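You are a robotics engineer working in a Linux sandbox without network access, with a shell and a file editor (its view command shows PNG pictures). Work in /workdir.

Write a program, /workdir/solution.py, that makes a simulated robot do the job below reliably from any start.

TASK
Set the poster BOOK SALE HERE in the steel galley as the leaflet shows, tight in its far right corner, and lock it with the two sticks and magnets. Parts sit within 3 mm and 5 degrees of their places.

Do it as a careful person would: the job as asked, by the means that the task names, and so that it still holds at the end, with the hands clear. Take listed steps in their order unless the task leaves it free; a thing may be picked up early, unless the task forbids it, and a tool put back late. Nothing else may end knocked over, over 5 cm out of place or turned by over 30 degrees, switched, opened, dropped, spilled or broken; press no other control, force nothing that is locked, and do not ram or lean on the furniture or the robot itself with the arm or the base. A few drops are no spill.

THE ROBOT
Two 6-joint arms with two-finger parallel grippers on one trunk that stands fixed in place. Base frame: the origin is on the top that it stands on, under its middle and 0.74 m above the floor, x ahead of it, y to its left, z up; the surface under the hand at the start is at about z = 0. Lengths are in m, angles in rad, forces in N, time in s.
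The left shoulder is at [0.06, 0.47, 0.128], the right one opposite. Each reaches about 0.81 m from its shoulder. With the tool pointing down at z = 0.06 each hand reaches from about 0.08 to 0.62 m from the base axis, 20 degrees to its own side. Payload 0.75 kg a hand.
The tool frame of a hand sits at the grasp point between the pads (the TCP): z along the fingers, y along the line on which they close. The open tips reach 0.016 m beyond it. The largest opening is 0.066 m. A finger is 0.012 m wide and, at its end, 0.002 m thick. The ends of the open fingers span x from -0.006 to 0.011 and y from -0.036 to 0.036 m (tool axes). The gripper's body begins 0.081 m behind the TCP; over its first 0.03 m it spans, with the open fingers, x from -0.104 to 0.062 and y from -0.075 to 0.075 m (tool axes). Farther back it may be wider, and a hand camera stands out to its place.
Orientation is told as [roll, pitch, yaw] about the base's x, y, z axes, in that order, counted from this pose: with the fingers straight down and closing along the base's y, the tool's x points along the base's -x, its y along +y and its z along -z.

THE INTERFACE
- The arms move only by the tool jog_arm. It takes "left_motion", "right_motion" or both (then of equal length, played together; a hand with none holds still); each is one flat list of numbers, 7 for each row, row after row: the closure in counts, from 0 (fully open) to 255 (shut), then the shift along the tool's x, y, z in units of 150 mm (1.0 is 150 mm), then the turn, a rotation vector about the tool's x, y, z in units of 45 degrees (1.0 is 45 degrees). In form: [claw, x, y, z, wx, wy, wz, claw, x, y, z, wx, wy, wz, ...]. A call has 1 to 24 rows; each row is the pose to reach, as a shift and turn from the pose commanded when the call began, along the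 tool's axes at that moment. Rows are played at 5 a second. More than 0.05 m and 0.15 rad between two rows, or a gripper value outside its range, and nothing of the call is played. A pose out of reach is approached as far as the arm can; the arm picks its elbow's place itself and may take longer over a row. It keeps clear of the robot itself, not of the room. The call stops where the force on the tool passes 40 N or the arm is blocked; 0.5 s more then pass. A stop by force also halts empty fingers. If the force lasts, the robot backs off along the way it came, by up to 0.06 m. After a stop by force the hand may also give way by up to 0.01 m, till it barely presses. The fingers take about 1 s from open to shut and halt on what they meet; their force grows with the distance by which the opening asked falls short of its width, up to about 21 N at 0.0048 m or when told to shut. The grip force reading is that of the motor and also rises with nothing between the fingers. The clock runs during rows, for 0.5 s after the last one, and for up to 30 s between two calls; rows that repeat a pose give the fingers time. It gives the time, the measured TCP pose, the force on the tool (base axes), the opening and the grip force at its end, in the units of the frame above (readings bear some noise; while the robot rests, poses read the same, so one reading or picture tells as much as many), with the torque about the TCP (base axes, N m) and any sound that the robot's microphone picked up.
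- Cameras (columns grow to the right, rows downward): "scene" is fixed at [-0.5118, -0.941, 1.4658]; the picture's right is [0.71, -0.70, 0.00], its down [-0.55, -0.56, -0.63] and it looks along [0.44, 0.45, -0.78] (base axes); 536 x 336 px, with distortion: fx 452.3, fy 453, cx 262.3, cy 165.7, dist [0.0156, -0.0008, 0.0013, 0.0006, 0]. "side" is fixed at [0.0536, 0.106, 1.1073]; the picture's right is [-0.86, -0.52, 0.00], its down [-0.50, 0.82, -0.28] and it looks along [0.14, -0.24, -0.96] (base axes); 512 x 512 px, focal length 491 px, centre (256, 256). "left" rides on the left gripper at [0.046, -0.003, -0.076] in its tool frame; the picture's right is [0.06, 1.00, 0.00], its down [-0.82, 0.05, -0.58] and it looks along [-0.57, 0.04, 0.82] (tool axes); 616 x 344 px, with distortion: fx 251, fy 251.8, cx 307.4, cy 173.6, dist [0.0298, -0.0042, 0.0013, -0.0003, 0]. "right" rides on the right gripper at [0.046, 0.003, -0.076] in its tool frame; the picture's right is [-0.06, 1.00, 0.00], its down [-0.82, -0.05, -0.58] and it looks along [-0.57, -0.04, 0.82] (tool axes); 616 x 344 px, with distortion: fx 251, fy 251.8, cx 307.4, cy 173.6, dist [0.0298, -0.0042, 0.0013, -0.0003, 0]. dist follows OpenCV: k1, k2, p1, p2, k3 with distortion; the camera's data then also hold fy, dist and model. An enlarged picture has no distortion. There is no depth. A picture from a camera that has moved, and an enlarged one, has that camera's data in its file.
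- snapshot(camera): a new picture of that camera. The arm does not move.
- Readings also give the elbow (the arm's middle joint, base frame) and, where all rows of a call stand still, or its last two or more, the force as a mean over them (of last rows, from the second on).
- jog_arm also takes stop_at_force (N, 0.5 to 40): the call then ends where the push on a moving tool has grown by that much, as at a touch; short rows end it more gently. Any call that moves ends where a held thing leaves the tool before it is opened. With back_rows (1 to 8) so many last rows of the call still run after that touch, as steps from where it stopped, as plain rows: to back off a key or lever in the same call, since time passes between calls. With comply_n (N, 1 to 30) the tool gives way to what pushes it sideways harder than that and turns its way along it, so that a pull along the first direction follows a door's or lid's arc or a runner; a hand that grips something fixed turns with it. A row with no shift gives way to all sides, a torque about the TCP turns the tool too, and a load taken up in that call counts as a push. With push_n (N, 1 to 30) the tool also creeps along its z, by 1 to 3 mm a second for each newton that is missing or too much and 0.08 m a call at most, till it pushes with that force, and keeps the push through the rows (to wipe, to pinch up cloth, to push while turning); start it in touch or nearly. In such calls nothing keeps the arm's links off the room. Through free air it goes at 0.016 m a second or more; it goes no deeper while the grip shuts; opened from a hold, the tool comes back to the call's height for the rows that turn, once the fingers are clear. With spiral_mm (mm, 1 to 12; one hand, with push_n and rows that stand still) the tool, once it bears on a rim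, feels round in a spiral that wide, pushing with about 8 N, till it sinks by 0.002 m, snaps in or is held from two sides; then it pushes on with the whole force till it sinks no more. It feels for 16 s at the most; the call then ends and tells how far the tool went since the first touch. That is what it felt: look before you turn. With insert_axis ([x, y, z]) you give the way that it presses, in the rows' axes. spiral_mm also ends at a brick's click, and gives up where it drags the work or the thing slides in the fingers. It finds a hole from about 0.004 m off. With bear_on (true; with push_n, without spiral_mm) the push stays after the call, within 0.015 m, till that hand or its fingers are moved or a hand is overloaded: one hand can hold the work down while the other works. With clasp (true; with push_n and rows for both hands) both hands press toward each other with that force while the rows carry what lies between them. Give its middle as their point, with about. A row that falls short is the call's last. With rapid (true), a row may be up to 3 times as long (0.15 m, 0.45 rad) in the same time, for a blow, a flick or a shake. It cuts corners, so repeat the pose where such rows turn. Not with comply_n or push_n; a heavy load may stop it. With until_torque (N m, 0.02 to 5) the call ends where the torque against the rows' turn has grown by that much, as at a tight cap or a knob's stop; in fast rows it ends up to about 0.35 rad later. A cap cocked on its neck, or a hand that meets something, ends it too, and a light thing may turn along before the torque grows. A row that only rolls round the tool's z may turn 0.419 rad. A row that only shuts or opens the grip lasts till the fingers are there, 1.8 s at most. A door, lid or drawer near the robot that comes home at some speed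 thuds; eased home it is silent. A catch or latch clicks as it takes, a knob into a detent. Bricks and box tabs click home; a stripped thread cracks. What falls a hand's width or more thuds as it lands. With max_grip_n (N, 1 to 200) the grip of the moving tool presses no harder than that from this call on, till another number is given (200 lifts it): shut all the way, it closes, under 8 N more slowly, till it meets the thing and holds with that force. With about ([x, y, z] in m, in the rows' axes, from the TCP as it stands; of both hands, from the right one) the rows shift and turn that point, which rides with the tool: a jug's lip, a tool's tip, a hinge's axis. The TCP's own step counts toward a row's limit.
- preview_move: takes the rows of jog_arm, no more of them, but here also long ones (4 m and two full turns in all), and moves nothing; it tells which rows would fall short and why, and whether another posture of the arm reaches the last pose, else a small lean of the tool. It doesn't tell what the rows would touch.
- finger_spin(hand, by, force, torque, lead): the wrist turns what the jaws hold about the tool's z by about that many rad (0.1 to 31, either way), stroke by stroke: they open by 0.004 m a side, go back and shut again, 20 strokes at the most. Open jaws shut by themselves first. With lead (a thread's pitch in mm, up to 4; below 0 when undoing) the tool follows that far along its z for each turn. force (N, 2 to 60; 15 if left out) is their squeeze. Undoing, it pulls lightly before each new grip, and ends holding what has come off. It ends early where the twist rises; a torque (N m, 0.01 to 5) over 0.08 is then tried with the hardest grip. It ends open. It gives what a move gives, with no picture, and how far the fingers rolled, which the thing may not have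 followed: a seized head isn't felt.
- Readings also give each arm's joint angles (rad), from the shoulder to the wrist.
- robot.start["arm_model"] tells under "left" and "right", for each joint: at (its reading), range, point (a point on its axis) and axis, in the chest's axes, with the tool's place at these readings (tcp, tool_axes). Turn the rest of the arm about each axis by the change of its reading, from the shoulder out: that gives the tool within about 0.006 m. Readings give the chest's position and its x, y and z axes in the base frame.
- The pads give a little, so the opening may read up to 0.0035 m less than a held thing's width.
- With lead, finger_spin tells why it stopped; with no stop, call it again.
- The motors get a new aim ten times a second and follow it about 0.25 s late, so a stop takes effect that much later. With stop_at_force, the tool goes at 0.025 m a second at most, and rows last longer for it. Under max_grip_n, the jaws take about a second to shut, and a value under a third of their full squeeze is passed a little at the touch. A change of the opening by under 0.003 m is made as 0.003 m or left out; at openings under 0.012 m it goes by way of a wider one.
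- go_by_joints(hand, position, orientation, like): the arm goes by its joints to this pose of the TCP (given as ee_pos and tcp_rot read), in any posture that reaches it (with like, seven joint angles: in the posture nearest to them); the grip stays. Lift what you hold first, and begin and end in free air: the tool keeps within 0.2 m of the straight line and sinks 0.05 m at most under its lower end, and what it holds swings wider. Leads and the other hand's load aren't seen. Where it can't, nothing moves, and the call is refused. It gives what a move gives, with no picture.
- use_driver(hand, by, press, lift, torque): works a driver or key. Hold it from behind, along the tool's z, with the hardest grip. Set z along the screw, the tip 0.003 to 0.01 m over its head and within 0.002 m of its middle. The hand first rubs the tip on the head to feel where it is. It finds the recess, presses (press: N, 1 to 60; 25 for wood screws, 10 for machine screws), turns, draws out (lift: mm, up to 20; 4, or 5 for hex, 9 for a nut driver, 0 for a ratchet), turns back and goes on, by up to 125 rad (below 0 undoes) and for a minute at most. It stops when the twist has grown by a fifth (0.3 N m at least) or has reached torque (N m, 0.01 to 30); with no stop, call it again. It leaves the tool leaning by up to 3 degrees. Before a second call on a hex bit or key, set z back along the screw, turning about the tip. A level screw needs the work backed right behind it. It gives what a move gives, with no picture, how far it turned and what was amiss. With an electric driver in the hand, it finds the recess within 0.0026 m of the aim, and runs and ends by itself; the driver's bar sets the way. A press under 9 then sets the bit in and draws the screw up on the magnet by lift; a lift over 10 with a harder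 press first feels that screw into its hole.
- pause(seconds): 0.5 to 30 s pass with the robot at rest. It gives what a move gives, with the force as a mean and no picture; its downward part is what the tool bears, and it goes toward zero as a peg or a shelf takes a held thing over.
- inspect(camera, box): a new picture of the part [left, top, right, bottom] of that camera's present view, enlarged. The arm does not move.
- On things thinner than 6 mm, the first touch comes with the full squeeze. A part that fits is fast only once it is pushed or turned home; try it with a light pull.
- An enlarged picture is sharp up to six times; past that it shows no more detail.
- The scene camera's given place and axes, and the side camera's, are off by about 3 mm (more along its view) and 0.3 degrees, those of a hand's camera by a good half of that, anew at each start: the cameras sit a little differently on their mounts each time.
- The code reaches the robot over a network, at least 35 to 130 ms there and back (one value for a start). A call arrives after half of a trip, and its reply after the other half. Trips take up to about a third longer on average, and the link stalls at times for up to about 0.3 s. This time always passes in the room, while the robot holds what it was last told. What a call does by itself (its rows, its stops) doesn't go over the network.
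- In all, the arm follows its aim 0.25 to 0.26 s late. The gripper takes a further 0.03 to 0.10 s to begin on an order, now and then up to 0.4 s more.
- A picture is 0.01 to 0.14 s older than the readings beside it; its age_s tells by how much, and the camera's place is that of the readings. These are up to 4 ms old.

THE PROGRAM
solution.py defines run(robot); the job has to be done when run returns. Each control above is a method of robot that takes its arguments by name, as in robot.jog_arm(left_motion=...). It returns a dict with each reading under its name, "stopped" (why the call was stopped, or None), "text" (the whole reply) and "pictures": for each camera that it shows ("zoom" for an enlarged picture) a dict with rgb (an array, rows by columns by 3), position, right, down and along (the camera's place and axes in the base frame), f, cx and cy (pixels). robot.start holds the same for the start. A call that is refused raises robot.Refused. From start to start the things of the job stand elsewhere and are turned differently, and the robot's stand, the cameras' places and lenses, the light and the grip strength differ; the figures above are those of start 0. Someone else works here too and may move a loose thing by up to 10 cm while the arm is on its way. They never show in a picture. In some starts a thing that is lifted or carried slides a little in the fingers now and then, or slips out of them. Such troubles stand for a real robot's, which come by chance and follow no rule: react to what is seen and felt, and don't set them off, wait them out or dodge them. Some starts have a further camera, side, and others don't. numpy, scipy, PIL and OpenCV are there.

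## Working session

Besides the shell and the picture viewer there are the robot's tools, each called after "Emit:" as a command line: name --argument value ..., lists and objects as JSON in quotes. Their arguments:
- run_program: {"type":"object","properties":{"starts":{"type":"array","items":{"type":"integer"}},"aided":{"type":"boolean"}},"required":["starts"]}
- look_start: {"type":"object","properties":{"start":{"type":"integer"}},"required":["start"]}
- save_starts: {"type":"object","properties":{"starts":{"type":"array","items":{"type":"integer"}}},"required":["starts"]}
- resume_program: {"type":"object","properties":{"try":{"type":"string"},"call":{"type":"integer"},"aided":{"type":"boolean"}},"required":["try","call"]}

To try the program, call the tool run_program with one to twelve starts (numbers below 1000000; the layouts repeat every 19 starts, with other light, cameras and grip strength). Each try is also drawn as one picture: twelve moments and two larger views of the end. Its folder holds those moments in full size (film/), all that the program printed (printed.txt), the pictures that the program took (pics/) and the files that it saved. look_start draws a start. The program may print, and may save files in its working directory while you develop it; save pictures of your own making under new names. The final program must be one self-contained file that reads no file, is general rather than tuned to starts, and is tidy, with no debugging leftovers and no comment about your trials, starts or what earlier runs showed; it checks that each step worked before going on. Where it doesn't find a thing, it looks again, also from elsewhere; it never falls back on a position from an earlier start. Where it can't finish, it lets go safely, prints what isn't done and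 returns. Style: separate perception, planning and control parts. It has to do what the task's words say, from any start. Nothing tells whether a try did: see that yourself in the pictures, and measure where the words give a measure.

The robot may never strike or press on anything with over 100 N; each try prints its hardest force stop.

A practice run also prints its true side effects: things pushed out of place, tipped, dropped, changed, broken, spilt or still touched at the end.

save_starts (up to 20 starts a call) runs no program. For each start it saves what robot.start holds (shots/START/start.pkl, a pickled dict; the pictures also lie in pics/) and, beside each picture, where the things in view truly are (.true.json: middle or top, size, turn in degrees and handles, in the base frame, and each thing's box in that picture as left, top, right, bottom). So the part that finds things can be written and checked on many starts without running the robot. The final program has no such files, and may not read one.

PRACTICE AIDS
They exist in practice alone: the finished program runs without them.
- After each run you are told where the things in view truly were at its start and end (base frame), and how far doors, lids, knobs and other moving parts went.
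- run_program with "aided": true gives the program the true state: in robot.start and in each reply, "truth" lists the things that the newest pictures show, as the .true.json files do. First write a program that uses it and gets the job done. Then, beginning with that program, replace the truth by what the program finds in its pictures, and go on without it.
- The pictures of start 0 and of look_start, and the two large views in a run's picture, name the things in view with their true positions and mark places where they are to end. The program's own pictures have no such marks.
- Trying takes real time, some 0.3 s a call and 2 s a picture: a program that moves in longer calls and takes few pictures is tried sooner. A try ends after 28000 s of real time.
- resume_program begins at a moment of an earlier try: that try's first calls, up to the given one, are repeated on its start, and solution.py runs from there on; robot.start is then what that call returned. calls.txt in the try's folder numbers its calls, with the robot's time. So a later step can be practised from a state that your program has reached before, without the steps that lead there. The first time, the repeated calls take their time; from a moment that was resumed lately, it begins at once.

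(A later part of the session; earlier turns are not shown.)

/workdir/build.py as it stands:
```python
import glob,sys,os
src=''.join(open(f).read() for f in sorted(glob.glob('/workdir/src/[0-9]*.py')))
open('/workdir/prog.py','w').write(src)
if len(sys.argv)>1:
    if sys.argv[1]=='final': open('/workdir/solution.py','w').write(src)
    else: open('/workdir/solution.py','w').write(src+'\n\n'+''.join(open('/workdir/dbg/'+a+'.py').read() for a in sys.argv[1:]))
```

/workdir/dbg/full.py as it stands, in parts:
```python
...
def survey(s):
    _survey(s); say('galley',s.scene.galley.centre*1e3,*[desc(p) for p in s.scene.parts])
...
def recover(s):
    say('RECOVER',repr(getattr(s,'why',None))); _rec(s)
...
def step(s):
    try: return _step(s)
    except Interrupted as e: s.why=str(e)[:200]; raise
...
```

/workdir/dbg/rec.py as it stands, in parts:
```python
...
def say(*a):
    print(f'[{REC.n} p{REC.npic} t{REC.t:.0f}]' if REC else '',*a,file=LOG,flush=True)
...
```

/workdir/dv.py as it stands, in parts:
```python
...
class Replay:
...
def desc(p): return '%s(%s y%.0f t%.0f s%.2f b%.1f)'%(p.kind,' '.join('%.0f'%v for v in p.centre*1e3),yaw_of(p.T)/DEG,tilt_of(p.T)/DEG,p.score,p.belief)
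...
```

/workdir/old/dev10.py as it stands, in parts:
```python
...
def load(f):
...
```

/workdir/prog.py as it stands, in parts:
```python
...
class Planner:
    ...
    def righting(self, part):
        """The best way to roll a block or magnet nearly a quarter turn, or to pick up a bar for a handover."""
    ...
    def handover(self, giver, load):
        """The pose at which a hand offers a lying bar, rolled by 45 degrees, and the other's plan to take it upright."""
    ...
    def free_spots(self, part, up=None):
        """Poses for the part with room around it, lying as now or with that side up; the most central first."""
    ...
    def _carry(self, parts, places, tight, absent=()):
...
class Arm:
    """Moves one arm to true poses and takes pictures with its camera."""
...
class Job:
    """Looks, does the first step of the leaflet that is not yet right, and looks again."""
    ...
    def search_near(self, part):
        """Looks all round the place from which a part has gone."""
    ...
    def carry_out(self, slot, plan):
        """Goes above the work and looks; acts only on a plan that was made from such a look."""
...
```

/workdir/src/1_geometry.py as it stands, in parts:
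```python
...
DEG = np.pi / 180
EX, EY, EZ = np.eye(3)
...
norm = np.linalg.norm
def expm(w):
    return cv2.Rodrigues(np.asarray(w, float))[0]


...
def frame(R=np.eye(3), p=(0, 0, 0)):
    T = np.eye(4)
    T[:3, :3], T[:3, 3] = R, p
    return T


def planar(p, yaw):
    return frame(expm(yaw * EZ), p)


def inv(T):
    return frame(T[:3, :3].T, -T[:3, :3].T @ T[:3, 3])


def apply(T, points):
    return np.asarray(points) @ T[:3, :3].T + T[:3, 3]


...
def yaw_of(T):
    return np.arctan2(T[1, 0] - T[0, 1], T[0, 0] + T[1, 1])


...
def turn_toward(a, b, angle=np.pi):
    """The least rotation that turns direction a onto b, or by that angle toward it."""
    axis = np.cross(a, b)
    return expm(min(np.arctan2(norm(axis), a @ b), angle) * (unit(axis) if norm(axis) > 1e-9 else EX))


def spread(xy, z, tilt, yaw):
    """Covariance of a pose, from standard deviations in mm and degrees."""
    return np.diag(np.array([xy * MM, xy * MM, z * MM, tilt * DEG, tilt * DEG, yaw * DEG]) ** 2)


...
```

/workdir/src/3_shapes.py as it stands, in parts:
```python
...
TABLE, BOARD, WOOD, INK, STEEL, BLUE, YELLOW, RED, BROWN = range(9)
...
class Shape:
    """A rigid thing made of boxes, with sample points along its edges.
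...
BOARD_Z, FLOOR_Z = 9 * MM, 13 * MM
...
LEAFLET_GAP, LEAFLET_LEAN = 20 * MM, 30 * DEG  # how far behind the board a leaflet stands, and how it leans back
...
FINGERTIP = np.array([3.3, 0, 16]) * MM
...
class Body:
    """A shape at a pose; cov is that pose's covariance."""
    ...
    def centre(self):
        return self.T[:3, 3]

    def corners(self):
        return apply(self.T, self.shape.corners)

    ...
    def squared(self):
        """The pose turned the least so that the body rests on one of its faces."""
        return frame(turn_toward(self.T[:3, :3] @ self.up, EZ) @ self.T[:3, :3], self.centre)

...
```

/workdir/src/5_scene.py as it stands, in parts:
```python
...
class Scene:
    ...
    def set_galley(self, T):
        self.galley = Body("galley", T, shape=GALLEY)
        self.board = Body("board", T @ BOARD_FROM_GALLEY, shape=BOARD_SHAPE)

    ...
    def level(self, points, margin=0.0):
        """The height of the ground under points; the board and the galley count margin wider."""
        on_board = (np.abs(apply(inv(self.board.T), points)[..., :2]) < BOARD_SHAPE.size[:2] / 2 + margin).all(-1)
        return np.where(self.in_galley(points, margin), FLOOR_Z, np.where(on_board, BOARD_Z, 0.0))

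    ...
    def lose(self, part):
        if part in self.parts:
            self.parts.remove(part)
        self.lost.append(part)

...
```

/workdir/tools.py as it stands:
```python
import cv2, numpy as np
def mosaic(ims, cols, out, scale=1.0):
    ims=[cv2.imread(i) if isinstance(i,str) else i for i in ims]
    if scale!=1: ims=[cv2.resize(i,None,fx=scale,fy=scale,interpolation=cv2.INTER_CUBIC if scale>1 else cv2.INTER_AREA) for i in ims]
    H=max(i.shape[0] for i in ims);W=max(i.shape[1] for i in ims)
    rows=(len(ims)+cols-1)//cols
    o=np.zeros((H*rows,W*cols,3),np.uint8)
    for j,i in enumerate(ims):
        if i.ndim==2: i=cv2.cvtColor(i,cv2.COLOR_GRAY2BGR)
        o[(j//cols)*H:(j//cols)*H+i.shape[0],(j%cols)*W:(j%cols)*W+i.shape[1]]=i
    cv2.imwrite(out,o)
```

```bash
cd /workdir; cat > dbg/tumble.py <<'EOF'
def _do(job,make,n=8):
    slot=job.slots[0]
    for _ in range(n):
        try:
            if job.load: 
                job.step()
                if not job.load: return True
            else:
                p=make()
                if p is None: say('no plan'); return False
                say('plan T',p.arm.hand,'cost %.1f'%p.cost,desc(p.part),'w %.0f gap %.0f lean %.0f -> %.0f'%(p.grasp.width*1e3,p.gap*1e3,np.arcsin(-(p.part.T@p.grasp.T)[2,0])/DEG,np.arcsin(-(p.place@p.grasp.T)[2,0])/DEG),p.place[:3,3]*1e3)
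                job.carry_out(slot,p)
        except Interrupted as e:
            job.why=str(e); job.recover()
def _tumble(job,part,goal,turn,table=False):
    global grasps_of
    old=grasps_of
    if not part.shape.is_bar: grasps_of=grasps_of_tumbled
    def make():
        up=turn_toward(part.up,goal,turn*DEG)@part.up
        S=job.planner.free_spots(part,up)
        if table: S=[T for T in S if job.scene.level(T[:3,3])==0] or S
        return job.planner._carry([part],S[:16],[])
    ok=_do(job,make); grasps_of=old
    say('TUMBLED',ok,desc(part),part in job.scene.parts)
def _right(job,kind):
    for _ in range(7):
        try:
            while job.scene.lost: job.search_near(job.scene.lost[0])
        except Interrupted as e: job.why=str(e); job.recover(); continue
        t=[p for p in job.scene.parts if p.is_tumbled and p.kind==kind]
        if not t: break
        def make():
            t=[p for p in job.scene.parts if p.is_tumbled and p.kind==kind]
            return job.planner.righting(t[0]) if t else None
        _do(job,make)
    say('RIGHTED',kind,*[desc(p) for p in job.scene.parts if p.kind==kind])
def work(job):
    job.recover(); job.survey(); sc=job.scene
    def central(f): return min((p for p in sc.parts if f(p) and not p.is_tumbled and p not in used),key=lambda p:abs(p.centre[0]-.3)+abs(abs(p.centre[1])-.25))
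    used=[]
    def forget(p):
        for q in list(sc.parts):
            if q.kind==p.kind and norm(q.centre-p.centre)<.03: sc.lose(q); q.T=planar(q.centre+[.02,.02,.03],1)
    if any(p.is_tumbled for p in sc.parts if p.kind=='magnet'): _right(job,'magnet')
    else:
        p=central(lambda p:p.kind=='magnet'); _tumble(job,p,EY,80); forget(p); _right(job,'magnet')
    p=central(lambda p:p.kind=='strip'); _tumble(job,p,EY,40); forget(p); _right(job,'strip')
    p=central(lambda p:p.shape.letter); used.append(p); _tumble(job,p,EX,80); forget(p); _right(job,p.kind)
    used+=[q for q in sc.parts if q.kind==p.kind]
    p=central(lambda p:p.shape.letter); used.append(p); _tumble(job,p,EY,80,True); forget(p); _right(job,p.kind)
    used+=[q for q in sc.parts if q.kind==p.kind]
    p=central(lambda p:p.shape.letter); _tumble(job,p,-EX,80)
    if p in sc.parts: _tumble(job,p,-EZ,80,True)
    forget(p); _right(job,p.kind)
Job.work=work
_ho=Job.hand_over
def hand_over(s):
    say('HANDOVER'); _ho(s)
Job.hand_over=hand_over
EOF
sed -i 's/def desc(p): return .*/def desc(p): return "%s(%s y%.0f t%.0f s%.2f b%.1f)"%(p.kind," ".join("%.0f"%v for v in p.centre*1e3),yaw_of(p.T)\/DEG,np.arccos(np.clip(p.T[2,2],-1,1))\/DEG,p.score,p.belief)/' dbg/full.py
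cat > t15.py <<'EOF'
# dry planning of righting
from dv import *
Arm.can_descend=lambda *a:True
for s in map(int,sys.argv[1:]):
    shots,GT,BT,parts=pickle.load(open(f'tmp/shots{s}.pkl','rb'))
    rb=Replay(glob.glob(f'runs/*_start{s}/calls.pkl')[-1][:-10]); job=Job(rb); sc=job.scene; sc.set_galley(GT); sc.board.T=BT; sc.parts=[Body(k,T,spread(1,1,1,1)) for k,T in parts]
    slope=sc.board.T@frame(expm(LEAFLET_LEAN*EY),(0.15+LEAFLET_GAP,0,-BOARD_Z)); sc.leaflet=[Body('leaflet',slope,shape=Shape(TABLE,[((0,-420,0),(250,30,310))]))]
    rng=np.random.default_rng(s)
    for part in list(sc.parts)[::2]+[p for p in sc.parts if p.is_tumbled]:
        T0=part.T
        if not part.is_tumbled:
            ups=[EY] if part.shape.is_bar else part.shape.ups[part.shape.ups[:,2]<.9]
            R=expm((yaw_of(T0) if part.shape.is_bar else rng.uniform(0,6.28))*EZ)@turn_toward(ups[rng.integers(len(ups))],EZ)
            part.T=frame(R,[*T0[:2,3],sc.level(part.centre)-(part.shape.corners@R.T)[:,2].min()])
        print(desc(part),part.up,end=': ')
        for it in range(4):
            if not part.is_tumbled: break
            t=time.time(); p=job.planner.righting(part); t=time.time()-t
            if p is None: print('NONE %.0fs'%t,end=''); break
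            print('%s c%.1f w%.0f %.0f->%.0f %.0fs'%(p.arm.hand[0],p.cost,p.grasp.width*1e3,np.arcsin(-(p.part.T@p.grasp.T)[2,0])/DEG,np.arcsin(-(p.place@p.grasp.T)[2,0])/DEG,t),end=' | ')
            if part.shape.is_bar:
                offer,q=job.planner.handover(p.arm,Body(part.kind,inv(p.grasp.T))); print('handover %.1f'%q.cost,apply(offer,FINGERTIP)*1e3,apply(q.part.T@q.grasp.T,FINGERTIP)*1e3,end=''); break
            part.T=p.place; part.T=part.squared(); part.T[2,3]+=sc.level(part.centre)-part.corners()[:,2].min()
        print(flush=True); part.T=T0
EOF
(python t15.py 1 > tmp/a.txt 2>&1 & python t15.py 11 > tmp/b.txt 2>&1; wait); cat tmp/a.txt tmp/b.txt | cut -c1-220
```

```text
B(138 -110 21 y-176 t90 s0.00 b0.0) [-0. -1. -0.]: r c1.8 w30 -28->52 1s | 
H(356 277 21 y0 t180 s0.00 b0.0) [-0. -0. -1.]: l c1.8 w30 -28->52 2s | r c1.8 w30 -28->52 0s | 
strip(405 169 13 y90 t90 s0.00 b0.0) [0. 1. 0.]: l c0.8 w16 0->0 0s | handover 0.0 [215.   0. 120.] [265.    -0.35 120.36]
strip(501 156 13 y81 t90 s0.00 b0.0) [0. 1. 0.]: l c0.9 w16 7->7 0s | handover 0.1 [275.   0. 120.] [325.    -0.35 120.36]
F(334 -187 30 y-19 t90 s0.00 b0.0) [0. 1. 0.]: r c1.8 w30 -28->52 0s | 
S(257 -234 30 y152 t90 s0.00 b0.0) [0. 1. 0.]: r c1.8 w30 -28->52 0s | 
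E(187 -313 21 y-62 t90 s0.00 b0.0) [0. 1. 0.]: r c5.7 w30 7->7 1s | r c1.8 w30 -28->52 0s | 
O(341 -392 24 y-162 t90 s0.00 b0.0) [-1. -0. -0.]: r c2.7 w42 35->-45 1s | 
O(165 280 12 y0 t180 s0.00 b0.0) [-0. -0. -1.]: l c1.8 w42 -28->52 2s | r c1.8 w42 -28->52 1s | 
K(197 378 21 y-166 t90 s0.00 b0.0) [-0. -1. -0.]: l c1.8 w30 -28->52 1s | 
magnet(384 -489 9 y12 t113 s0.00 b0.0) [ 0.    0.92 -0.4 ]: r c2.4 w40 -35->49 1s | 
S(172 -130 21 y46 t90 s0.00 b0.0) [-0. -1. -0.]: r c2.4 w30 35->-45 1s | 
side stick(398 -197 19 y90 t90 s0.00 b0.0) [0. 1. 0.]: r c0.8 w16 0->0 0s | handover 0.0 [205.   0. 120.] [275.     0.35 120.36]
F(220 151 24 y-144 t90 s0.00 b0.0) [-1. -0. -0.]: l c4.5 w42 -28->52 1s | 
O(299 -260 24 y10 t90 s0.00 b0.0) [-1. -0. -0.]: r c1.8 w42 -28->52 1s | 
R(233 -209 24 y-26 t90 s0.00 b0.0) [1. 0. 0.]: r c1.8 w42 -28->52 1s | 
B(215 -342 24 y25 t90 s0.00 b0.0) [-1. -0. -0.]: r c1.8 w42 -28->52 1s | 
E(214 -416 15 y-19 t90 s0.00 b0.0) [1. 0. 0.]: r c5.6 w42 -0->-0 2s | l c1.8 w42 -28->52 1s | 
H(496 309 21 y0 t180 s0.00 b0.0) [-0. -0. -1.]: l c1.8 w30 -28->52 2s | r c1.8 w30 -28->52 1s | 
O(259 388 30 y-176 t90 s0.00 b0.0) [0. 1. 0.]: l c1.8 w30 -28->52 1s | 
magnet(444 410 18 y-121 t114 s0.00 b0.0) [ 0.   -0.92 -0.4 ]: l c2.4 w40 -35->49 1s | 
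```

```bash
cd /workdir; python build.py rec full tumble
```

```text
(no output)
```

Emit:
run_program --starts '[1,0,10,11]'

```text
start 1: the program ran to its end; ended at 554 s after 302 calls; force stops 0; side effects: none; picture: runs/013_start1/film.png
truly, at the start (base frame, m): letter b block middle [0.137, -0.113, 0.012], turned 33.0 degrees; letter o block middle [0.166, 0.276, 0.012], turned 139.0 degrees; letter o block middle [0.339, -0.396, 0.021], turned -25.0 degrees; letter k block middle [0.199, 0.375, 0.018], turned 41.0 degrees; thin spacing strip middle [0.405, 0.165, 0.017], turned -90.0 degrees; letter s block middle [0.256, -0.238, 0.021], turned 22.0 degrees; letter a block middle [0.336, 0.212, 0.021], turned 45.0 degrees; letter l block middle [0.365, 0.36, 0.021], turned -50.0 degrees; letter e block middle [0.238, 0.135, 0.021], turned 75.0 degrees; thin spacing strip middle [0.5, 0.151, 0.017], turned -99.0 degrees; letter h block middle [0.357, 0.273, 0.021], turned 7.0 degrees; letter e block middle [0.186, -0.317, 0.016], turned -107.0 degrees; letter r block middle [0.271, -0.171, 0.021], turned 103.0 degrees; letter e block middle [0.427, -0.416, 0.021], turned 171.0 degrees; long side stick middle [0.405, -0.245, 0.017], turned -90.0 degrees; short foot stick middle [0.46, -0.245, 0.017], turned -90.0 degrees
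truly, at the end (base frame, m): letter b block middle [0.137, -0.113, 0.012], turned 33.0 degrees; letter o block middle [0.166, 0.276, 0.012], turned 139.0 degrees; letter o block middle [0.339, -0.396, 0.021], turned -25.0 degrees; letter k block middle [0.199, 0.375, 0.018], turned 41.0 degrees; thin spacing strip middle [0.129, 0.184, 0.008], turned 180.0 degrees; letter s block middle [0.279, -0.064, 0.025], turned 90.0 degrees; letter a block middle [0.37, -0.005, 0.025], turned -180.0 degrees; letter l block middle [0.365, 0.36, 0.021], turned -50.0 degrees; letter e block middle [0.238, 0.135, 0.021], turned 75.0 degrees; thin spacing strip middle [0.5, 0.151, 0.017], turned -99.0 degrees; letter h block middle [0.357, 0.273, 0.021], turned 7.0 degrees; letter e block middle [0.186, -0.317, 0.016], turned -107.0 degrees; letter r block middle [0.271, -0.171, 0.021], turned 103.0 degrees; letter e block middle [0.427, -0.416, 0.021], turned 171.0 degrees; long side stick middle [0.405, -0.245, 0.017], turned -90.0 degrees; short foot stick middle [0.46, -0.245, 0.017], turned -90.0 degrees
The poster is set and locked.
wall 1074 cpu 61 calls 302 pics 77 MB 160

start 0: the program ran to its end; ended at 625 s after 343 calls; force stops 0; side effects: none; picture: runs/013_start0/film.png
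truly, at the start (base frame, m): letter b block middle [0.214, -0.514, 0.018], turned -48.0 degrees; letter o block middle [0.165, 0.277, 0.012], turned -160.0 degrees; letter o block middle [0.486, -0.431, 0.021], turned 97.0 degrees; letter k block middle [0.255, 0.134, 0.021], turned -93.0 degrees; thin spacing strip middle [0.492, 0.001, 0.017], turned -72.0 degrees; letter s block middle [0.17, -0.23, 0.012], turned 46.0 degrees; letter a block middle [0.397, 0.342, 0.019], turned -168.0 degrees; letter l block middle [0.316, 0.163, 0.021], turned -116.0 degrees; letter e block middle [0.176, 0.031, 0.012], turned -133.0 degrees; thin spacing strip middle [0.449, 0.177, 0.017], turned -172.0 degrees; letter h block middle [0.496, 0.228, 0.021], turned 149.0 degrees; letter e block middle [0.229, -0.432, 0.021], turned -124.0 degrees; letter r block middle [0.236, -0.23, 0.021], turned 49.0 degrees; letter e block middle [0.379, -0.514, 0.018], turned 84.0 degrees; long side stick middle [0.405, -0.295, 0.017], turned -90.0 degrees; short foot stick middle [0.492, -0.257, 0.017], turned -89.0 degrees
truly, at the end (base frame, m): letter b block middle [0.214, -0.514, 0.018], turned -48.0 degrees; letter o block middle [0.165, 0.277, 0.012], turned -160.0 degrees; letter o block middle [0.486, -0.431, 0.021], turned 97.0 degrees; letter k block middle [0.255, 0.134, 0.021], turned -93.0 degrees; thin spacing strip middle [0.492, 0.001, 0.017], turned -72.0 degrees; letter s block middle [0.17, -0.23, 0.012], turned 46.0 degrees; letter a block middle [0.397, 0.342, 0.019], turned -168.0 degrees; letter l block middle [0.378, -0.058, 0.025], turned -90.0 degrees; letter e block middle [0.176, 0.031, 0.012], turned -133.0 degrees; thin spacing strip middle [0.136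, 0.186, 0.008], turned 180.0 degrees; letter h block middle [0.496, 0.228, 0.021], turned 149.0 degrees; letter e block middle [0.229, -0.432, 0.021], turned -124.0 degrees; letter r block middle [0.284, -0.118, 0.025], turned -90.0 degrees; letter e block middle [0.379, -0.514, 0.018], turned 84.0 degrees; long side stick middle [0.405, -0.295, 0.017], turned -90.0 degrees; short foot stick middle [0.492, -0.257, 0.017], turned -89.0 degrees
The poster is set and locked.
wall 1205 cpu 75 calls 343 pics 89 MB 158

start 10: the program ran to its end; ended at 624 s after 344 calls; force stops 0; side effects: none; picture: runs/013_start10/film.png
truly, at the start (base frame, m): letter b block middle [0.116, -0.2, 0.012], turned 69.0 degrees; letter o block middle [0.233, 0.185, 0.021], turned 48.0 degrees; letter o block middle [0.32, -0.289, 0.021], turned -158.0 degrees; letter k block middle [0.174, 0.33, 0.012], turned 46.0 degrees; thin spacing strip middle [0.427, 0.347, 0.017], turned 19.0 degrees; letter s block middle [0.241, -0.257, 0.021], turned 172.0 degrees; letter a block middle [0.3, 0.354, 0.021], turned -85.0 degrees; letter l block middle [0.348, 0.133, 0.021], turned -65.0 degrees; letter e block middle [0.171, 0.091, 0.012], turned 98.0 degrees; thin spacing strip middle [0.448, 0.213, 0.017], turned -149.0 degrees; letter h block middle [0.487, 0.123, 0.021], turned 7.0 degrees; letter e block middle [0.222, -0.446, 0.021], turned 19.0 degrees; letter r block middle [0.198, -0.191, 0.018], turned 56.0 degrees; letter e block middle [0.284, -0.451, 0.021], turned 17.0 degrees; long side stick middle [0.405, -0.245, 0.017], turned -90.0 degrees; short foot stick middle [0.447, -0.312, 0.017], turned 86.0 degrees
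truly, at the end (base frame, m): letter b block middle [0.116, -0.2, 0.012], turned 69.0 degrees; letter o block middle [0.233, 0.185, 0.021], turned 48.0 degrees; letter o block middle [0.32, -0.289, 0.021], turned -158.0 degrees; letter k block middle [0.174, 0.33, 0.012], turned 46.0 degrees; thin spacing strip middle [0.427, 0.347, 0.017], turned 19.0 degrees; letter s block middle [0.278, -0.06, 0.025], turned -90.0 degrees; letter a block middle [0.3, 0.354, 0.021], turned -85.0 degrees; letter l block middle [0.348, 0.133, 0.021], turned -65.0 degrees; letter e block middle [0.171, 0.091, 0.012], turned 98.0 degrees; thin spacing strip middle [0.129, 0.156, 0.008], turned 179.0 degrees; letter h block middle [0.487, 0.123, 0.021], turned 7.0 degrees; letter e block middle [0.222, -0.446, 0.021], turned 19.0 degrees; letter r block middle [0.198, -0.191, 0.018], turned 56.0 degrees; letter e block middle [0.284, -0.451, 0.021], turned 17.0 degrees; long side stick middle [0.405, -0.245, 0.017], turned -90.0 degrees; short foot stick middle [0.447, -0.312, 0.017], turned 86.0 degrees
The poster is set and locked.
wall 1160 cpu 72 calls 344 pics 84 MB 158

start 11: the program ran to its end; ended at 610 s after 338 calls; force stops 0; side effects: none; picture: runs/013_start11/film.png
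truly, at the start (base frame, m): letter b block middle [0.223, -0.34, 0.021], turned -124.0 degrees; letter o block middle [0.268, 0.389, 0.021], turned 178.0 degrees; letter o block middle [0.306, -0.258, 0.021], turned 0.0 degrees; letter k block middle [0.196, 0.336, 0.017], turned -7.0 degrees; thin spacing strip middle [0.31, 0.405, 0.017], turned -86.0 degrees; letter s block middle [0.18, -0.128, 0.012], turned 2.0 degrees; letter a block middle [0.494, 0.163, 0.021], turned -81.0 degrees; letter l block middle [0.367, 0.378, 0.021], turned 153.0 degrees; letter e block middle [0.229, 0.154, 0.021], turned -66.0 degrees; thin spacing strip middle [0.518, 0.084, 0.016], turned -25.0 degrees; letter h block middle [0.503, 0.31, 0.021], turned -115.0 degrees; letter e block middle [0.222, -0.414, 0.018], turned -140.0 degrees; letter r block middle [0.241, -0.207, 0.021], turned -36.0 degrees; letter e block middle [0.447, -0.369, 0.021], turned -9.0 degrees; long side stick middle [0.405, -0.195, 0.017], turned -90.0 degrees; short foot stick middle [0.46, -0.195, 0.017], turned -90.0 degrees
truly, at the end (base frame, m): letter b block middle [0.223, -0.34, 0.021], turned -124.0 degrees; letter o block middle [0.268, 0.389, 0.021], turned 178.0 degrees; letter o block middle [0.287, 0.002, 0.025], turned -90.0 degrees; letter k block middle [0.196, 0.336, 0.017], turned -7.0 degrees; thin spacing strip middle [0.348, 0.186, 0.017], turned -180.0 degrees; letter s block middle [0.18, -0.128, 0.012], turned 2.0 degrees; letter a block middle [0.494, 0.163, 0.021], turned -81.0 degrees; letter l block middle [0.367, 0.378, 0.021], turned 153.0 degrees; letter e block middle [0.229, 0.154, 0.021], turned -66.0 degrees; thin spacing strip middle [0.518, 0.084,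 0.016], turned -25.0 degrees; letter h block middle [0.503, 0.31, 0.021], turned -115.0 degrees; letter e block middle [0.222, -0.414, 0.018], turned -140.0 degrees; letter r block middle [0.257, -0.148, 0.021], turned 90.0 degrees; letter e block middle [0.447, -0.369, 0.021], turned -9.0 degrees; long side stick middle [0.405, -0.195, 0.017], turned -90.0 degrees; short foot stick middle [0.46, -0.195, 0.017], turned -90.0 degrees
The poster is set and locked.
wall 1137 cpu 64 calls 338 pics 78 MB 158
```

```bash
cd /workdir; ls runs | tail -20; grep "TUMBLED\|RIGHTED\|HANDOVER\|RECOVER\|GONE\|NEW\|no plan" runs/013_start*/log.txt | cut -c1-220 | head -80
```

```text
009_start0
009_start3
009_start4
010_start0
011_start0
011_start2
011_start3
011_start4
012_start10
012_start11
012_start12
012_start5
012_start6
012_start7
012_start8
012_start9
013_start0
013_start1
013_start10
013_start11
runs/013_start0/log.txt:[0 p0 t0] RECOVER None
runs/013_start0/log.txt:[69 p30 t116]   look l fix [-0.6  1.4 -2.7] 0.3 cpu 0.2 load [ 2.   0.2 -2.5] [-0.1 -0.1  0.2] s0.81 NEW strip(105 596 11 y143 t91 s0.80 b0.0) |
runs/013_start0/log.txt:[76 p31 t125] TUMBLED True magnet(341 239 20 y90 t90 s0.75 b0.0) True
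runs/013_start0/log.txt:[79 p32 t132]   look l fix [-0.3 -1.4 -0.2] 0.2 cpu 0.6  NEW magnet(343 237 19 y88 t108 s0.55 b0.0) |
runs/013_start0/log.txt:[94 p35 t156] RIGHTED magnet magnet(371 -439 23 y103 t0 s0.72 b0.0) magnet(340 90 23 y90 t0 s0.86 b0.0)
runs/013_start0/log.txt:[111 p38 t184] TUMBLED True strip(129 183 8 y-1 t0 s0.92 b2.1) True
runs/013_start0/log.txt:[116 p40 t191]   look l fix [ 0.1 -0.3  1.2] 0.2 cpu 0.4  NEW strip(130 183 9 y-0 t4 s0.97 b0.0) |
runs/013_start0/log.txt:[120 p41 t198]   look l fix [-1.1  1.  -1. ] 1.2 cpu 0.4  GONE strip(105 596 11 y143 t91 s0.13 b0.0) |
runs/013_start0/log.txt:[120 p41 t198] no plan
runs/013_start0/log.txt:[132 p47 t220] RIGHTED strip strip(488 -2 16 y107 t0 s0.56 b0.9) strip(130 183 9 y-0 t4 s0.97 b0.0)
runs/013_start0/log.txt:[148 p50 t248] TUMBLED True F(280 -60 28 y-0 t90 s0.94 b0.0) True
runs/013_start0/log.txt:[150 p51 t252]   look r fix [-1.   0.8  0. ] 0.1 cpu 2.0  NEW F(282 -60 28 y-179 t89 s0.99 b0.0) |
runs/013_start0/log.txt:[166 p54 t280]   look r fix [ 0.4 -1.1 -2.7] 0.5 cpu 0.9  GONE F(280 -60 24 y-90 t0 s0.27 b0.0) |
runs/013_start0/log.txt:[169 p55 t288]   look r fix [-1.   0.4 -0.1] 0.1 cpu 2.6  NEW F(280 -62 24 y-25 t178 s0.99 b0.0) |
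runs/013_start0/log.txt:[204 p61 t354] RIGHTED F F(281 -59 25 y90 t0 s0.91 b0.0)
runs/013_start0/log.txt:[221 p64 t383] TUMBLED True R(157 -150 21 y-91 t90 s0.82 b0.0) True
runs/013_start0/log.txt:[223 p65 t387]   look r fix [-1.9 -0.3 -0.9] 0.1 cpu 2.4  NEW R(160 -150 21 y-91 t88 s0.99 b0.0) |
runs/013_start0/log.txt:[238 p68 t412]   look r fix [ 0.5 -1.5 -2.6] 0.4 cpu 0.8  GONE R(280 -120 24 y-90 t0 s0.16 b0.0) |
runs/013_start0/log.txt:[240 p69 t417]   look r fix [-1.   0.2 -0.4] 0.1 cpu 1.2  NEW R(279 -118 24 y-24 t178 s0.99 b0.0) |
runs/013_start0/log.txt:[272 p75 t475] RIGHTED R R(278 -121 25 y-90 t0 s0.91 b0.0)
runs/013_start0/log.txt:[290 p78 t511] TUMBLED True L(370 -59 28 y89 t90 s0.94 b0.0) True
runs/013_start0/log.txt:[306 p81 t543] TUMBLED True L(159 -152 11 y-34 t180 s0.92 b0.0) True
runs/013_start0/log.txt:[310 p83 t552]   look r fix [-0.8 -0.9 -1. ] 0.1 cpu 0.9  NEW L(164 -146 11 y-120 t176 s0.67 b0.0) |
runs/013_start0/log.txt:[312 p84 t560]   look r fix [ 1.2 -1.4 -0.6] 0.1 cpu 1.3  GONE L(164 -146 12 y134 t180 s0.49 b0.0) NEW L(158 -152 12 y58 t178 s0.99 b0.0) |
runs/013_start0/log.txt:[342 p89 t619] RIGHTED L L(371 -59 25 y90 t0 s0.50 b0.0)
runs/013_start0/log.txt:[342 p89 t619] RECOVER None
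runs/013_start1/log.txt:[0 p0 t0] RECOVER None
runs/013_start1/log.txt:[78 p31 t124] TUMBLED True magnet(460 263 20 y0 t90 s0.71 b0.0) True
runs/013_start1/log.txt:[82 p33 t132]   look l fix [ 0.7 -1.1  0.7] 0.2 cpu 0.6  NEW magnet(460 261 19 y-1 t110 s0.94 b0.0) |
runs/013_start1/log.txt:[99 p36 t162] RIGHTED magnet magnet(389 -492 14 y15 t0 s0.46 b0.0) magnet(161 92 16 y0 t1 s0.95 b0.0)
runs/013_start1/log.txt:[116 p39 t194] TUMBLED True strip(129 186 8 y0 t0 s0.95 b2.0) True
runs/013_start1/log.txt:[119 p40 t198]   look l fix [-1.2  1.6 -1.4] 0.4 cpu 0.9  GONE magnet(161 92 14 y0 t0 s0.23 b0.0) NEW magnet(163 107 18 y1 t1 s0.82 b0.0) |
runs/013_start1/log.txt:[121 p41 t202]   look l fix [-0.8  1.  -1.8] 0.4 cpu 0.4  NEW strip(129 187 10 y1 t7 s0.87 b0.0) |
runs/013_start1/log.txt:[121 p41 t202] RIGHTED strip strip(500 156 16 y81 t2 s0.68 b1.8) strip(129 187 10 y1 t7 s0.87 b0.0)
runs/013_start1/log.txt:[139 p44 t232] TUMBLED True P(280 5 28 y-90 t90 s0.71 b0.0) True
runs/013_start1/log.txt:[144 p46 t244]   look l fix [-0.5 -0.6  0.1] 0.1 cpu 0.9  NEW P(280 4 28 y-90 t91 s0.79 b0.0) |
runs/013_start1/log.txt:[161 p49 t277] RIGHTED P P(280 -0 24 y90 t0 s0.96 b0.0)
runs/013_start1/log.txt:[178 p52 t309] TUMBLED True S(154 -180 21 y-90 t90 s0.93 b0.9) True
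runs/013_start1/log.txt:[180 p53 t313]   look r fix [-1.2  2.1  0.4] 0.2 cpu 3.6  NEW S(156 -180 21 y89 t90 s0.81 b0.0) |
runs/013_start1/log.txt:[195 p56 t340]   look r fix [-0.5  1.5 -0.8] 0.4 cpu 0.9  GONE S(280 -60 24 y90 t0 s0.19 b0.0) NEW S(278 -60 25 y-89 t176 s0.86 b0.0) |
runs/013_start1/log.txt:[228 p62 t402] RIGHTED S S(281 -60 25 y90 t0 s0.94 b0.0)
runs/013_start1/log.txt:[244 p65 t433] TUMBLED True A(371 4 28 y90 t90 s0.93 b0.0) True
runs/013_start1/log.txt:[261 p68 t466] TUMBLED True A(157 -208 11 y148 t180 s0.77 b0.0) True
runs/013_start1/log.txt:[267 p71 t480]   look r fix [-1.2  1.7  0.4] 0.2 cpu 1.8  NEW A(156 -208 12 y-143 t179 s0.86 b0.0) |
runs/013_start1/log.txt:[301 p77 t548] RIGHTED A A(370 0 24 y0 t0 s0.36 b0.0)
runs/013_start1/log.txt:[301 p77 t548] RECOVER None
runs/013_start10/log.txt:[0 p0 t0] RECOVER None
runs/013_start10/log.txt:[69 p30 t110]   look l fix [0.9 0.7 0.9] 0.2 cpu 0.4 load [-0.7 -0.1  2.2] [ 0.1 -1.5 -0.4] s0.71 NEW strip(150 624 8 y132 t3 s0.62 b0.0) |
runs/013_start10/log.txt:[77 p31 t121] TUMBLED True magnet(410 269 21 y87 t92 s0.80 b0.0) True
runs/013_start10/log.txt:[80 p32 t129]   look l fix [0.5 0.5 0. ] 0.2 cpu 0.3  NEW magnet(412 275 14 y92 t90 s0.47 b0.0) |
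runs/013_start10/log.txt:[83 p33 t134]   look l fix [1.4 1.1 0.5] 0.2 cpu 0.4  GONE magnet(412 275 20 y88 t90 s0.18 b0.0) NEW magnet(413 270 23 y87 t6 s0.37 b0.0) |
runs/013_start10/log.txt:[83 p33 t134] no plan
runs/013_start10/log.txt:[83 p33 t134] RIGHTED magnet magnet(406 -434 23 y-91 t3 s0.71 b0.0) magnet(413 270 23 y87 t6 s0.37 b0.0)
runs/013_start10/log.txt:[99 p36 t159] TUMBLED True strip(129 155 8 y0 t0 s0.94 b2.7) True
runs/013_start10/log.txt:[102 p37 t164]   look l fix [-0.4  0.9 -0.7] 0.2 cpu 0.3  NEW strip(116 157 13 y-0 t3 s0.74 b0.0) |
runs/013_start10/log.txt:[102 p37 t164] RIGHTED strip strip(426 351 17 y19 t0 s0.72 b0.3) strip(150 624 8 y132 t3 s0.62 b0.0) strip(116 157 13 y-0 t3 s0.74 b0.0)
runs/013_start10/log.txt:[118 p40 t192] TUMBLED True P(280 3 28 y-90 t90 s0.55 b0.0) True
runs/013_start10/log.txt:[123 p42 t204]   look l fix [ 0.2 -0.4 -0.1] 0.0 cpu 1.1  NEW P(280 0 28 y-87 t90 s0.81 b0.0) |
runs/013_start10/log.txt:[142 p45 t240]   look r fix [ 0.1 -0.3 -0. ] 0.1 cpu 1.1  GONE P(280 0 24 y0 t0 s0.24 b0.0) NEW P(280 2 24 y-50 t180 s0.99 b0.0) |
runs/013_start10/log.txt:[172 p51 t297] RIGHTED P P(283 0 25 y-90 t0 s0.86 b0.0)
runs/013_start10/log.txt:[174 p52 t303]   look r fix [-0.3 -1.2 -0.3] 0.3 cpu 0.9  GONE S(247 -256 20 y174 t0 s0.00 b0.0) |
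runs/013_start10/log.txt:[178 p52 t311] RECOVER 'the grasp missed'
runs/013_start10/log.txt:[186 p53 t322] RECOVER 'the grasp missed'
runs/013_start10/log.txt:[192 p55 t334]   look r fix [ 1.2  0.9 -0.3] 0.2 cpu 1.5  NEW S(287 -191 20 y7 t180 s0.79 b0.0) |
runs/013_start10/log.txt:[198 p55 t345] RECOVER 'the grasp missed'
runs/013_start10/log.txt:[206 p56 t356] RECOVER 'the grasp missed'
runs/013_start10/log.txt:[219 p58 t379] RECOVER 'the grasp missed'
runs/013_start10/log.txt:[222 p59 t382] TUMBLED None S(247 -256 20 y174 t0 s0.00 b0.0) False
runs/013_start10/log.txt:[259 p65 t454]   look l fix [-0.5  1.8 -2.4] 0.5 cpu 0.9  GONE S(310 210 20 y-90 t0 s0.21 b0.0) NEW S(311 213 20 y-98 t180 s0.74 b0.0) |
runs/013_start10/log.txt:[261 p66 t463]   look l fix [ 0.8  1.1 -0. ] 0.1 cpu 0.3  GONE magnet(413 270 23 y87 t0 s0.29 b0.0) |
runs/013_start10/log.txt:[279 p69 t496]   look l fix [0.3 0.8 0.5] 0.1 cpu 0.3  NEW magnet(413 274 17 y87 t3 s0.61 b0.0) |
runs/013_start10/log.txt:[299 p72 t532] RIGHTED S S(284 -59 25 y-90 t0 s0.90 b0.0)
runs/013_start10/log.txt:[315 p75 t561] TUMBLED True F(370 -2 28 y-90 t90 s0.89 b0.0) True
runs/013_start10/log.txt:[331 p78 t593] TUMBLED True F(160 240 11 y138 t180 s0.87 b0.0) True
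runs/013_start10/log.txt:[341 p83 t615]   look l fix [-0.2  1.1  0.2] 0.1 cpu 1.0  GONE magnet(413 274 23 y87 t0 s0.27 b0.0) NEW magnet(416 270 13 y88 t118 s0.89 b0.0) |
runs/013_start10/log.txt:[343 p84 t619] RIGHTED F
runs/013_start10/log.txt:[343 p84 t619] RECOVER 'the grasp missed'
runs/013_start11/log.txt:[0 p0 t0] RECOVER None
runs/013_start11/log.txt:[94 p33 t144] TUMBLED True magnet(159 -1 14 y-90 t0 s0.88 b0.0) True
runs/013_start11/log.txt:[98 p34 t156]   look l fix [ 0.7 -1.6  1.4] 0.4 cpu 0.7  NEW magnet(157 -0 15 y90 t4 s0.85 b0.0) |
```

```bash
cd /workdir; cat dbg/tumble.py; cat build.py; cat ev.sh lg.sh; wc -l src/*.py
```

```text
def _do(job,make,n=8):
    slot=job.slots[0]
    for _ in range(n):
        try:
            if job.load: 
                job.step()
                if not job.load: return True
            else:
                p=make()
                if p is None: say('no plan'); return False
                say('plan T',p.arm.hand,'cost %.1f'%p.cost,desc(p.part),'w %.0f gap %.0f lean %.0f -> %.0f'%(p.grasp.width*1e3,p.gap*1e3,np.arcsin(-(p.part.T@p.grasp.T)[2,0])/DEG,np.arcsin(-(p.place@p.grasp.T)[2,0])/DEG),p.place[:3,3]*1e3)
                job.carry_out(slot,p)
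        except Interrupted as e:
            job.why=str(e); job.recover()
def _tumble(job,part,goal,turn,table=False):
    global grasps_of
    old=grasps_of
    if not part.shape.is_bar: grasps_of=grasps_of_tumbled
    def make():
        up=turn_toward(part.up,goal,turn*DEG)@part.up
        S=job.planner.free_spots(part,up)
        if table: S=[T for T in S if job.scene.level(T[:3,3])==0] or S
        return job.planner._carry([part],S[:16],[])
    ok=_do(job,make); grasps_of=old
    say('TUMBLED',ok,desc(part),part in job.scene.parts)
def _right(job,kind):
    for _ in range(7):
        try:
            while job.scene.lost: job.search_near(job.scene.lost[0])
        except Interrupted as e: job.why=str(e); job.recover(); continue
        t=[p for p in job.scene.parts if p.is_tumbled and p.kind==kind]
        if not t: break
        def make():
            t=[p for p in job.scene.parts if p.is_tumbled and p.kind==kind]
            return job.planner.righting(t[0]) if t else None
        _do(job,make)
    say('RIGHTED',kind,*[desc(p) for p in job.scene.parts if p.kind==kind])
def work(job):
    job.recover(); job.survey(); sc=job.scene
    def central(f): return min((p for p in sc.parts if f(p) and not p.is_tumbled and p not in used),key=lambda p:abs(p.centre[0]-.3)+abs(abs(p.centre[1])-.25))
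    used=[]
    def forget(p):
        for q in list(sc.parts):
            if q.kind==p.kind and norm(q.centre-p.centre)<.03: sc.lose(q); q.T=planar(q.centre+[.02,.02,.03],1)
    if any(p.is_tumbled for p in sc.parts if p.kind=='magnet'): _right(job,'magnet')
    else:
        p=central(lambda p:p.kind=='magnet'); _tumble(job,p,EY,80); forget(p); _right(job,'magnet')
    p=central(lambda p:p.kind=='strip'); _tumble(job,p,EY,40); forget(p); _right(job,'strip')
    p=central(lambda p:p.shape.letter); used.append(p); _tumble(job,p,EX,80); forget(p); _right(job,p.kind)
    used+=[q for q in sc.parts if q.kind==p.kind]
    p=central(lambda p:p.shape.letter); used.append(p); _tumble(job,p,EY,80,True); forget(p); _right(job,p.kind)
    used+=[q for q in sc.parts if q.kind==p.kind]
    p=central(lambda p:p.shape.letter); _tumble(job,p,-EX,80)
    if p in sc.parts: _tumble(job,p,-EZ,80,True)
    forget(p); _right(job,p.kind)
Job.work=work
_ho=Job.hand_over
def hand_over(s):
    say('HANDOVER'); _ho(s)
Job.hand_over=hand_over
import glob,sys,os
src=''.join(open(f).read() for f in sorted(glob.glob('/workdir/src/[0-9]*.py')))
open('/workdir/prog.py','w').write(src)
if len(sys.argv)>1:
    if sys.argv[1]=='final': open('/workdir/solution.py','w').write(src)
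    else: open('/workdir/solution.py','w').write(src+'\n\n'+''.join(open('/workdir/dbg/'+a+'.py').read() for a in sys.argv[1:]))
#!/bin/bash
# ev.sh run [from to] : only unusual events
grep -v "follow\|grip" runs/$1/log.txt | sed 's/ cpu [0-9.]*//; s/letter //; s/  */ /g' | awk -v a=${2:-0} -v b=${3:-9999} '{n=substr($2,2)+0; if(n>=a&&n<=b)print}' | grep "GONE\|NEW\|RECOVER\|None" | sed 's/fix \[[^]]*\] [0-9.]* //; s/|.*//' | cut -c1-${4:-260}
#!/bin/bash
# lg.sh run from to : condensed log
grep -v "follow\|grip" runs/$1/log.txt | sed 's/ cpu [0-9.]*//; s/ t[0-9]*\]/]/; s/letter //; s/  */ /g' | awk -v a=$2 -v b=$3 '{n=substr($2,2)+0; if(n>=a&&n<=b)print}' | cut -c1-${4:-230}
   190 src/1_geometry.py
    44 src/2_glyphs.py
   180 src/3_shapes.py
   510 src/4_vision.py
   356 src/5_scene.py
   484 src/6_planning.py
   189 src/7_control.py
   393 src/8_job.py
  2346 total
```

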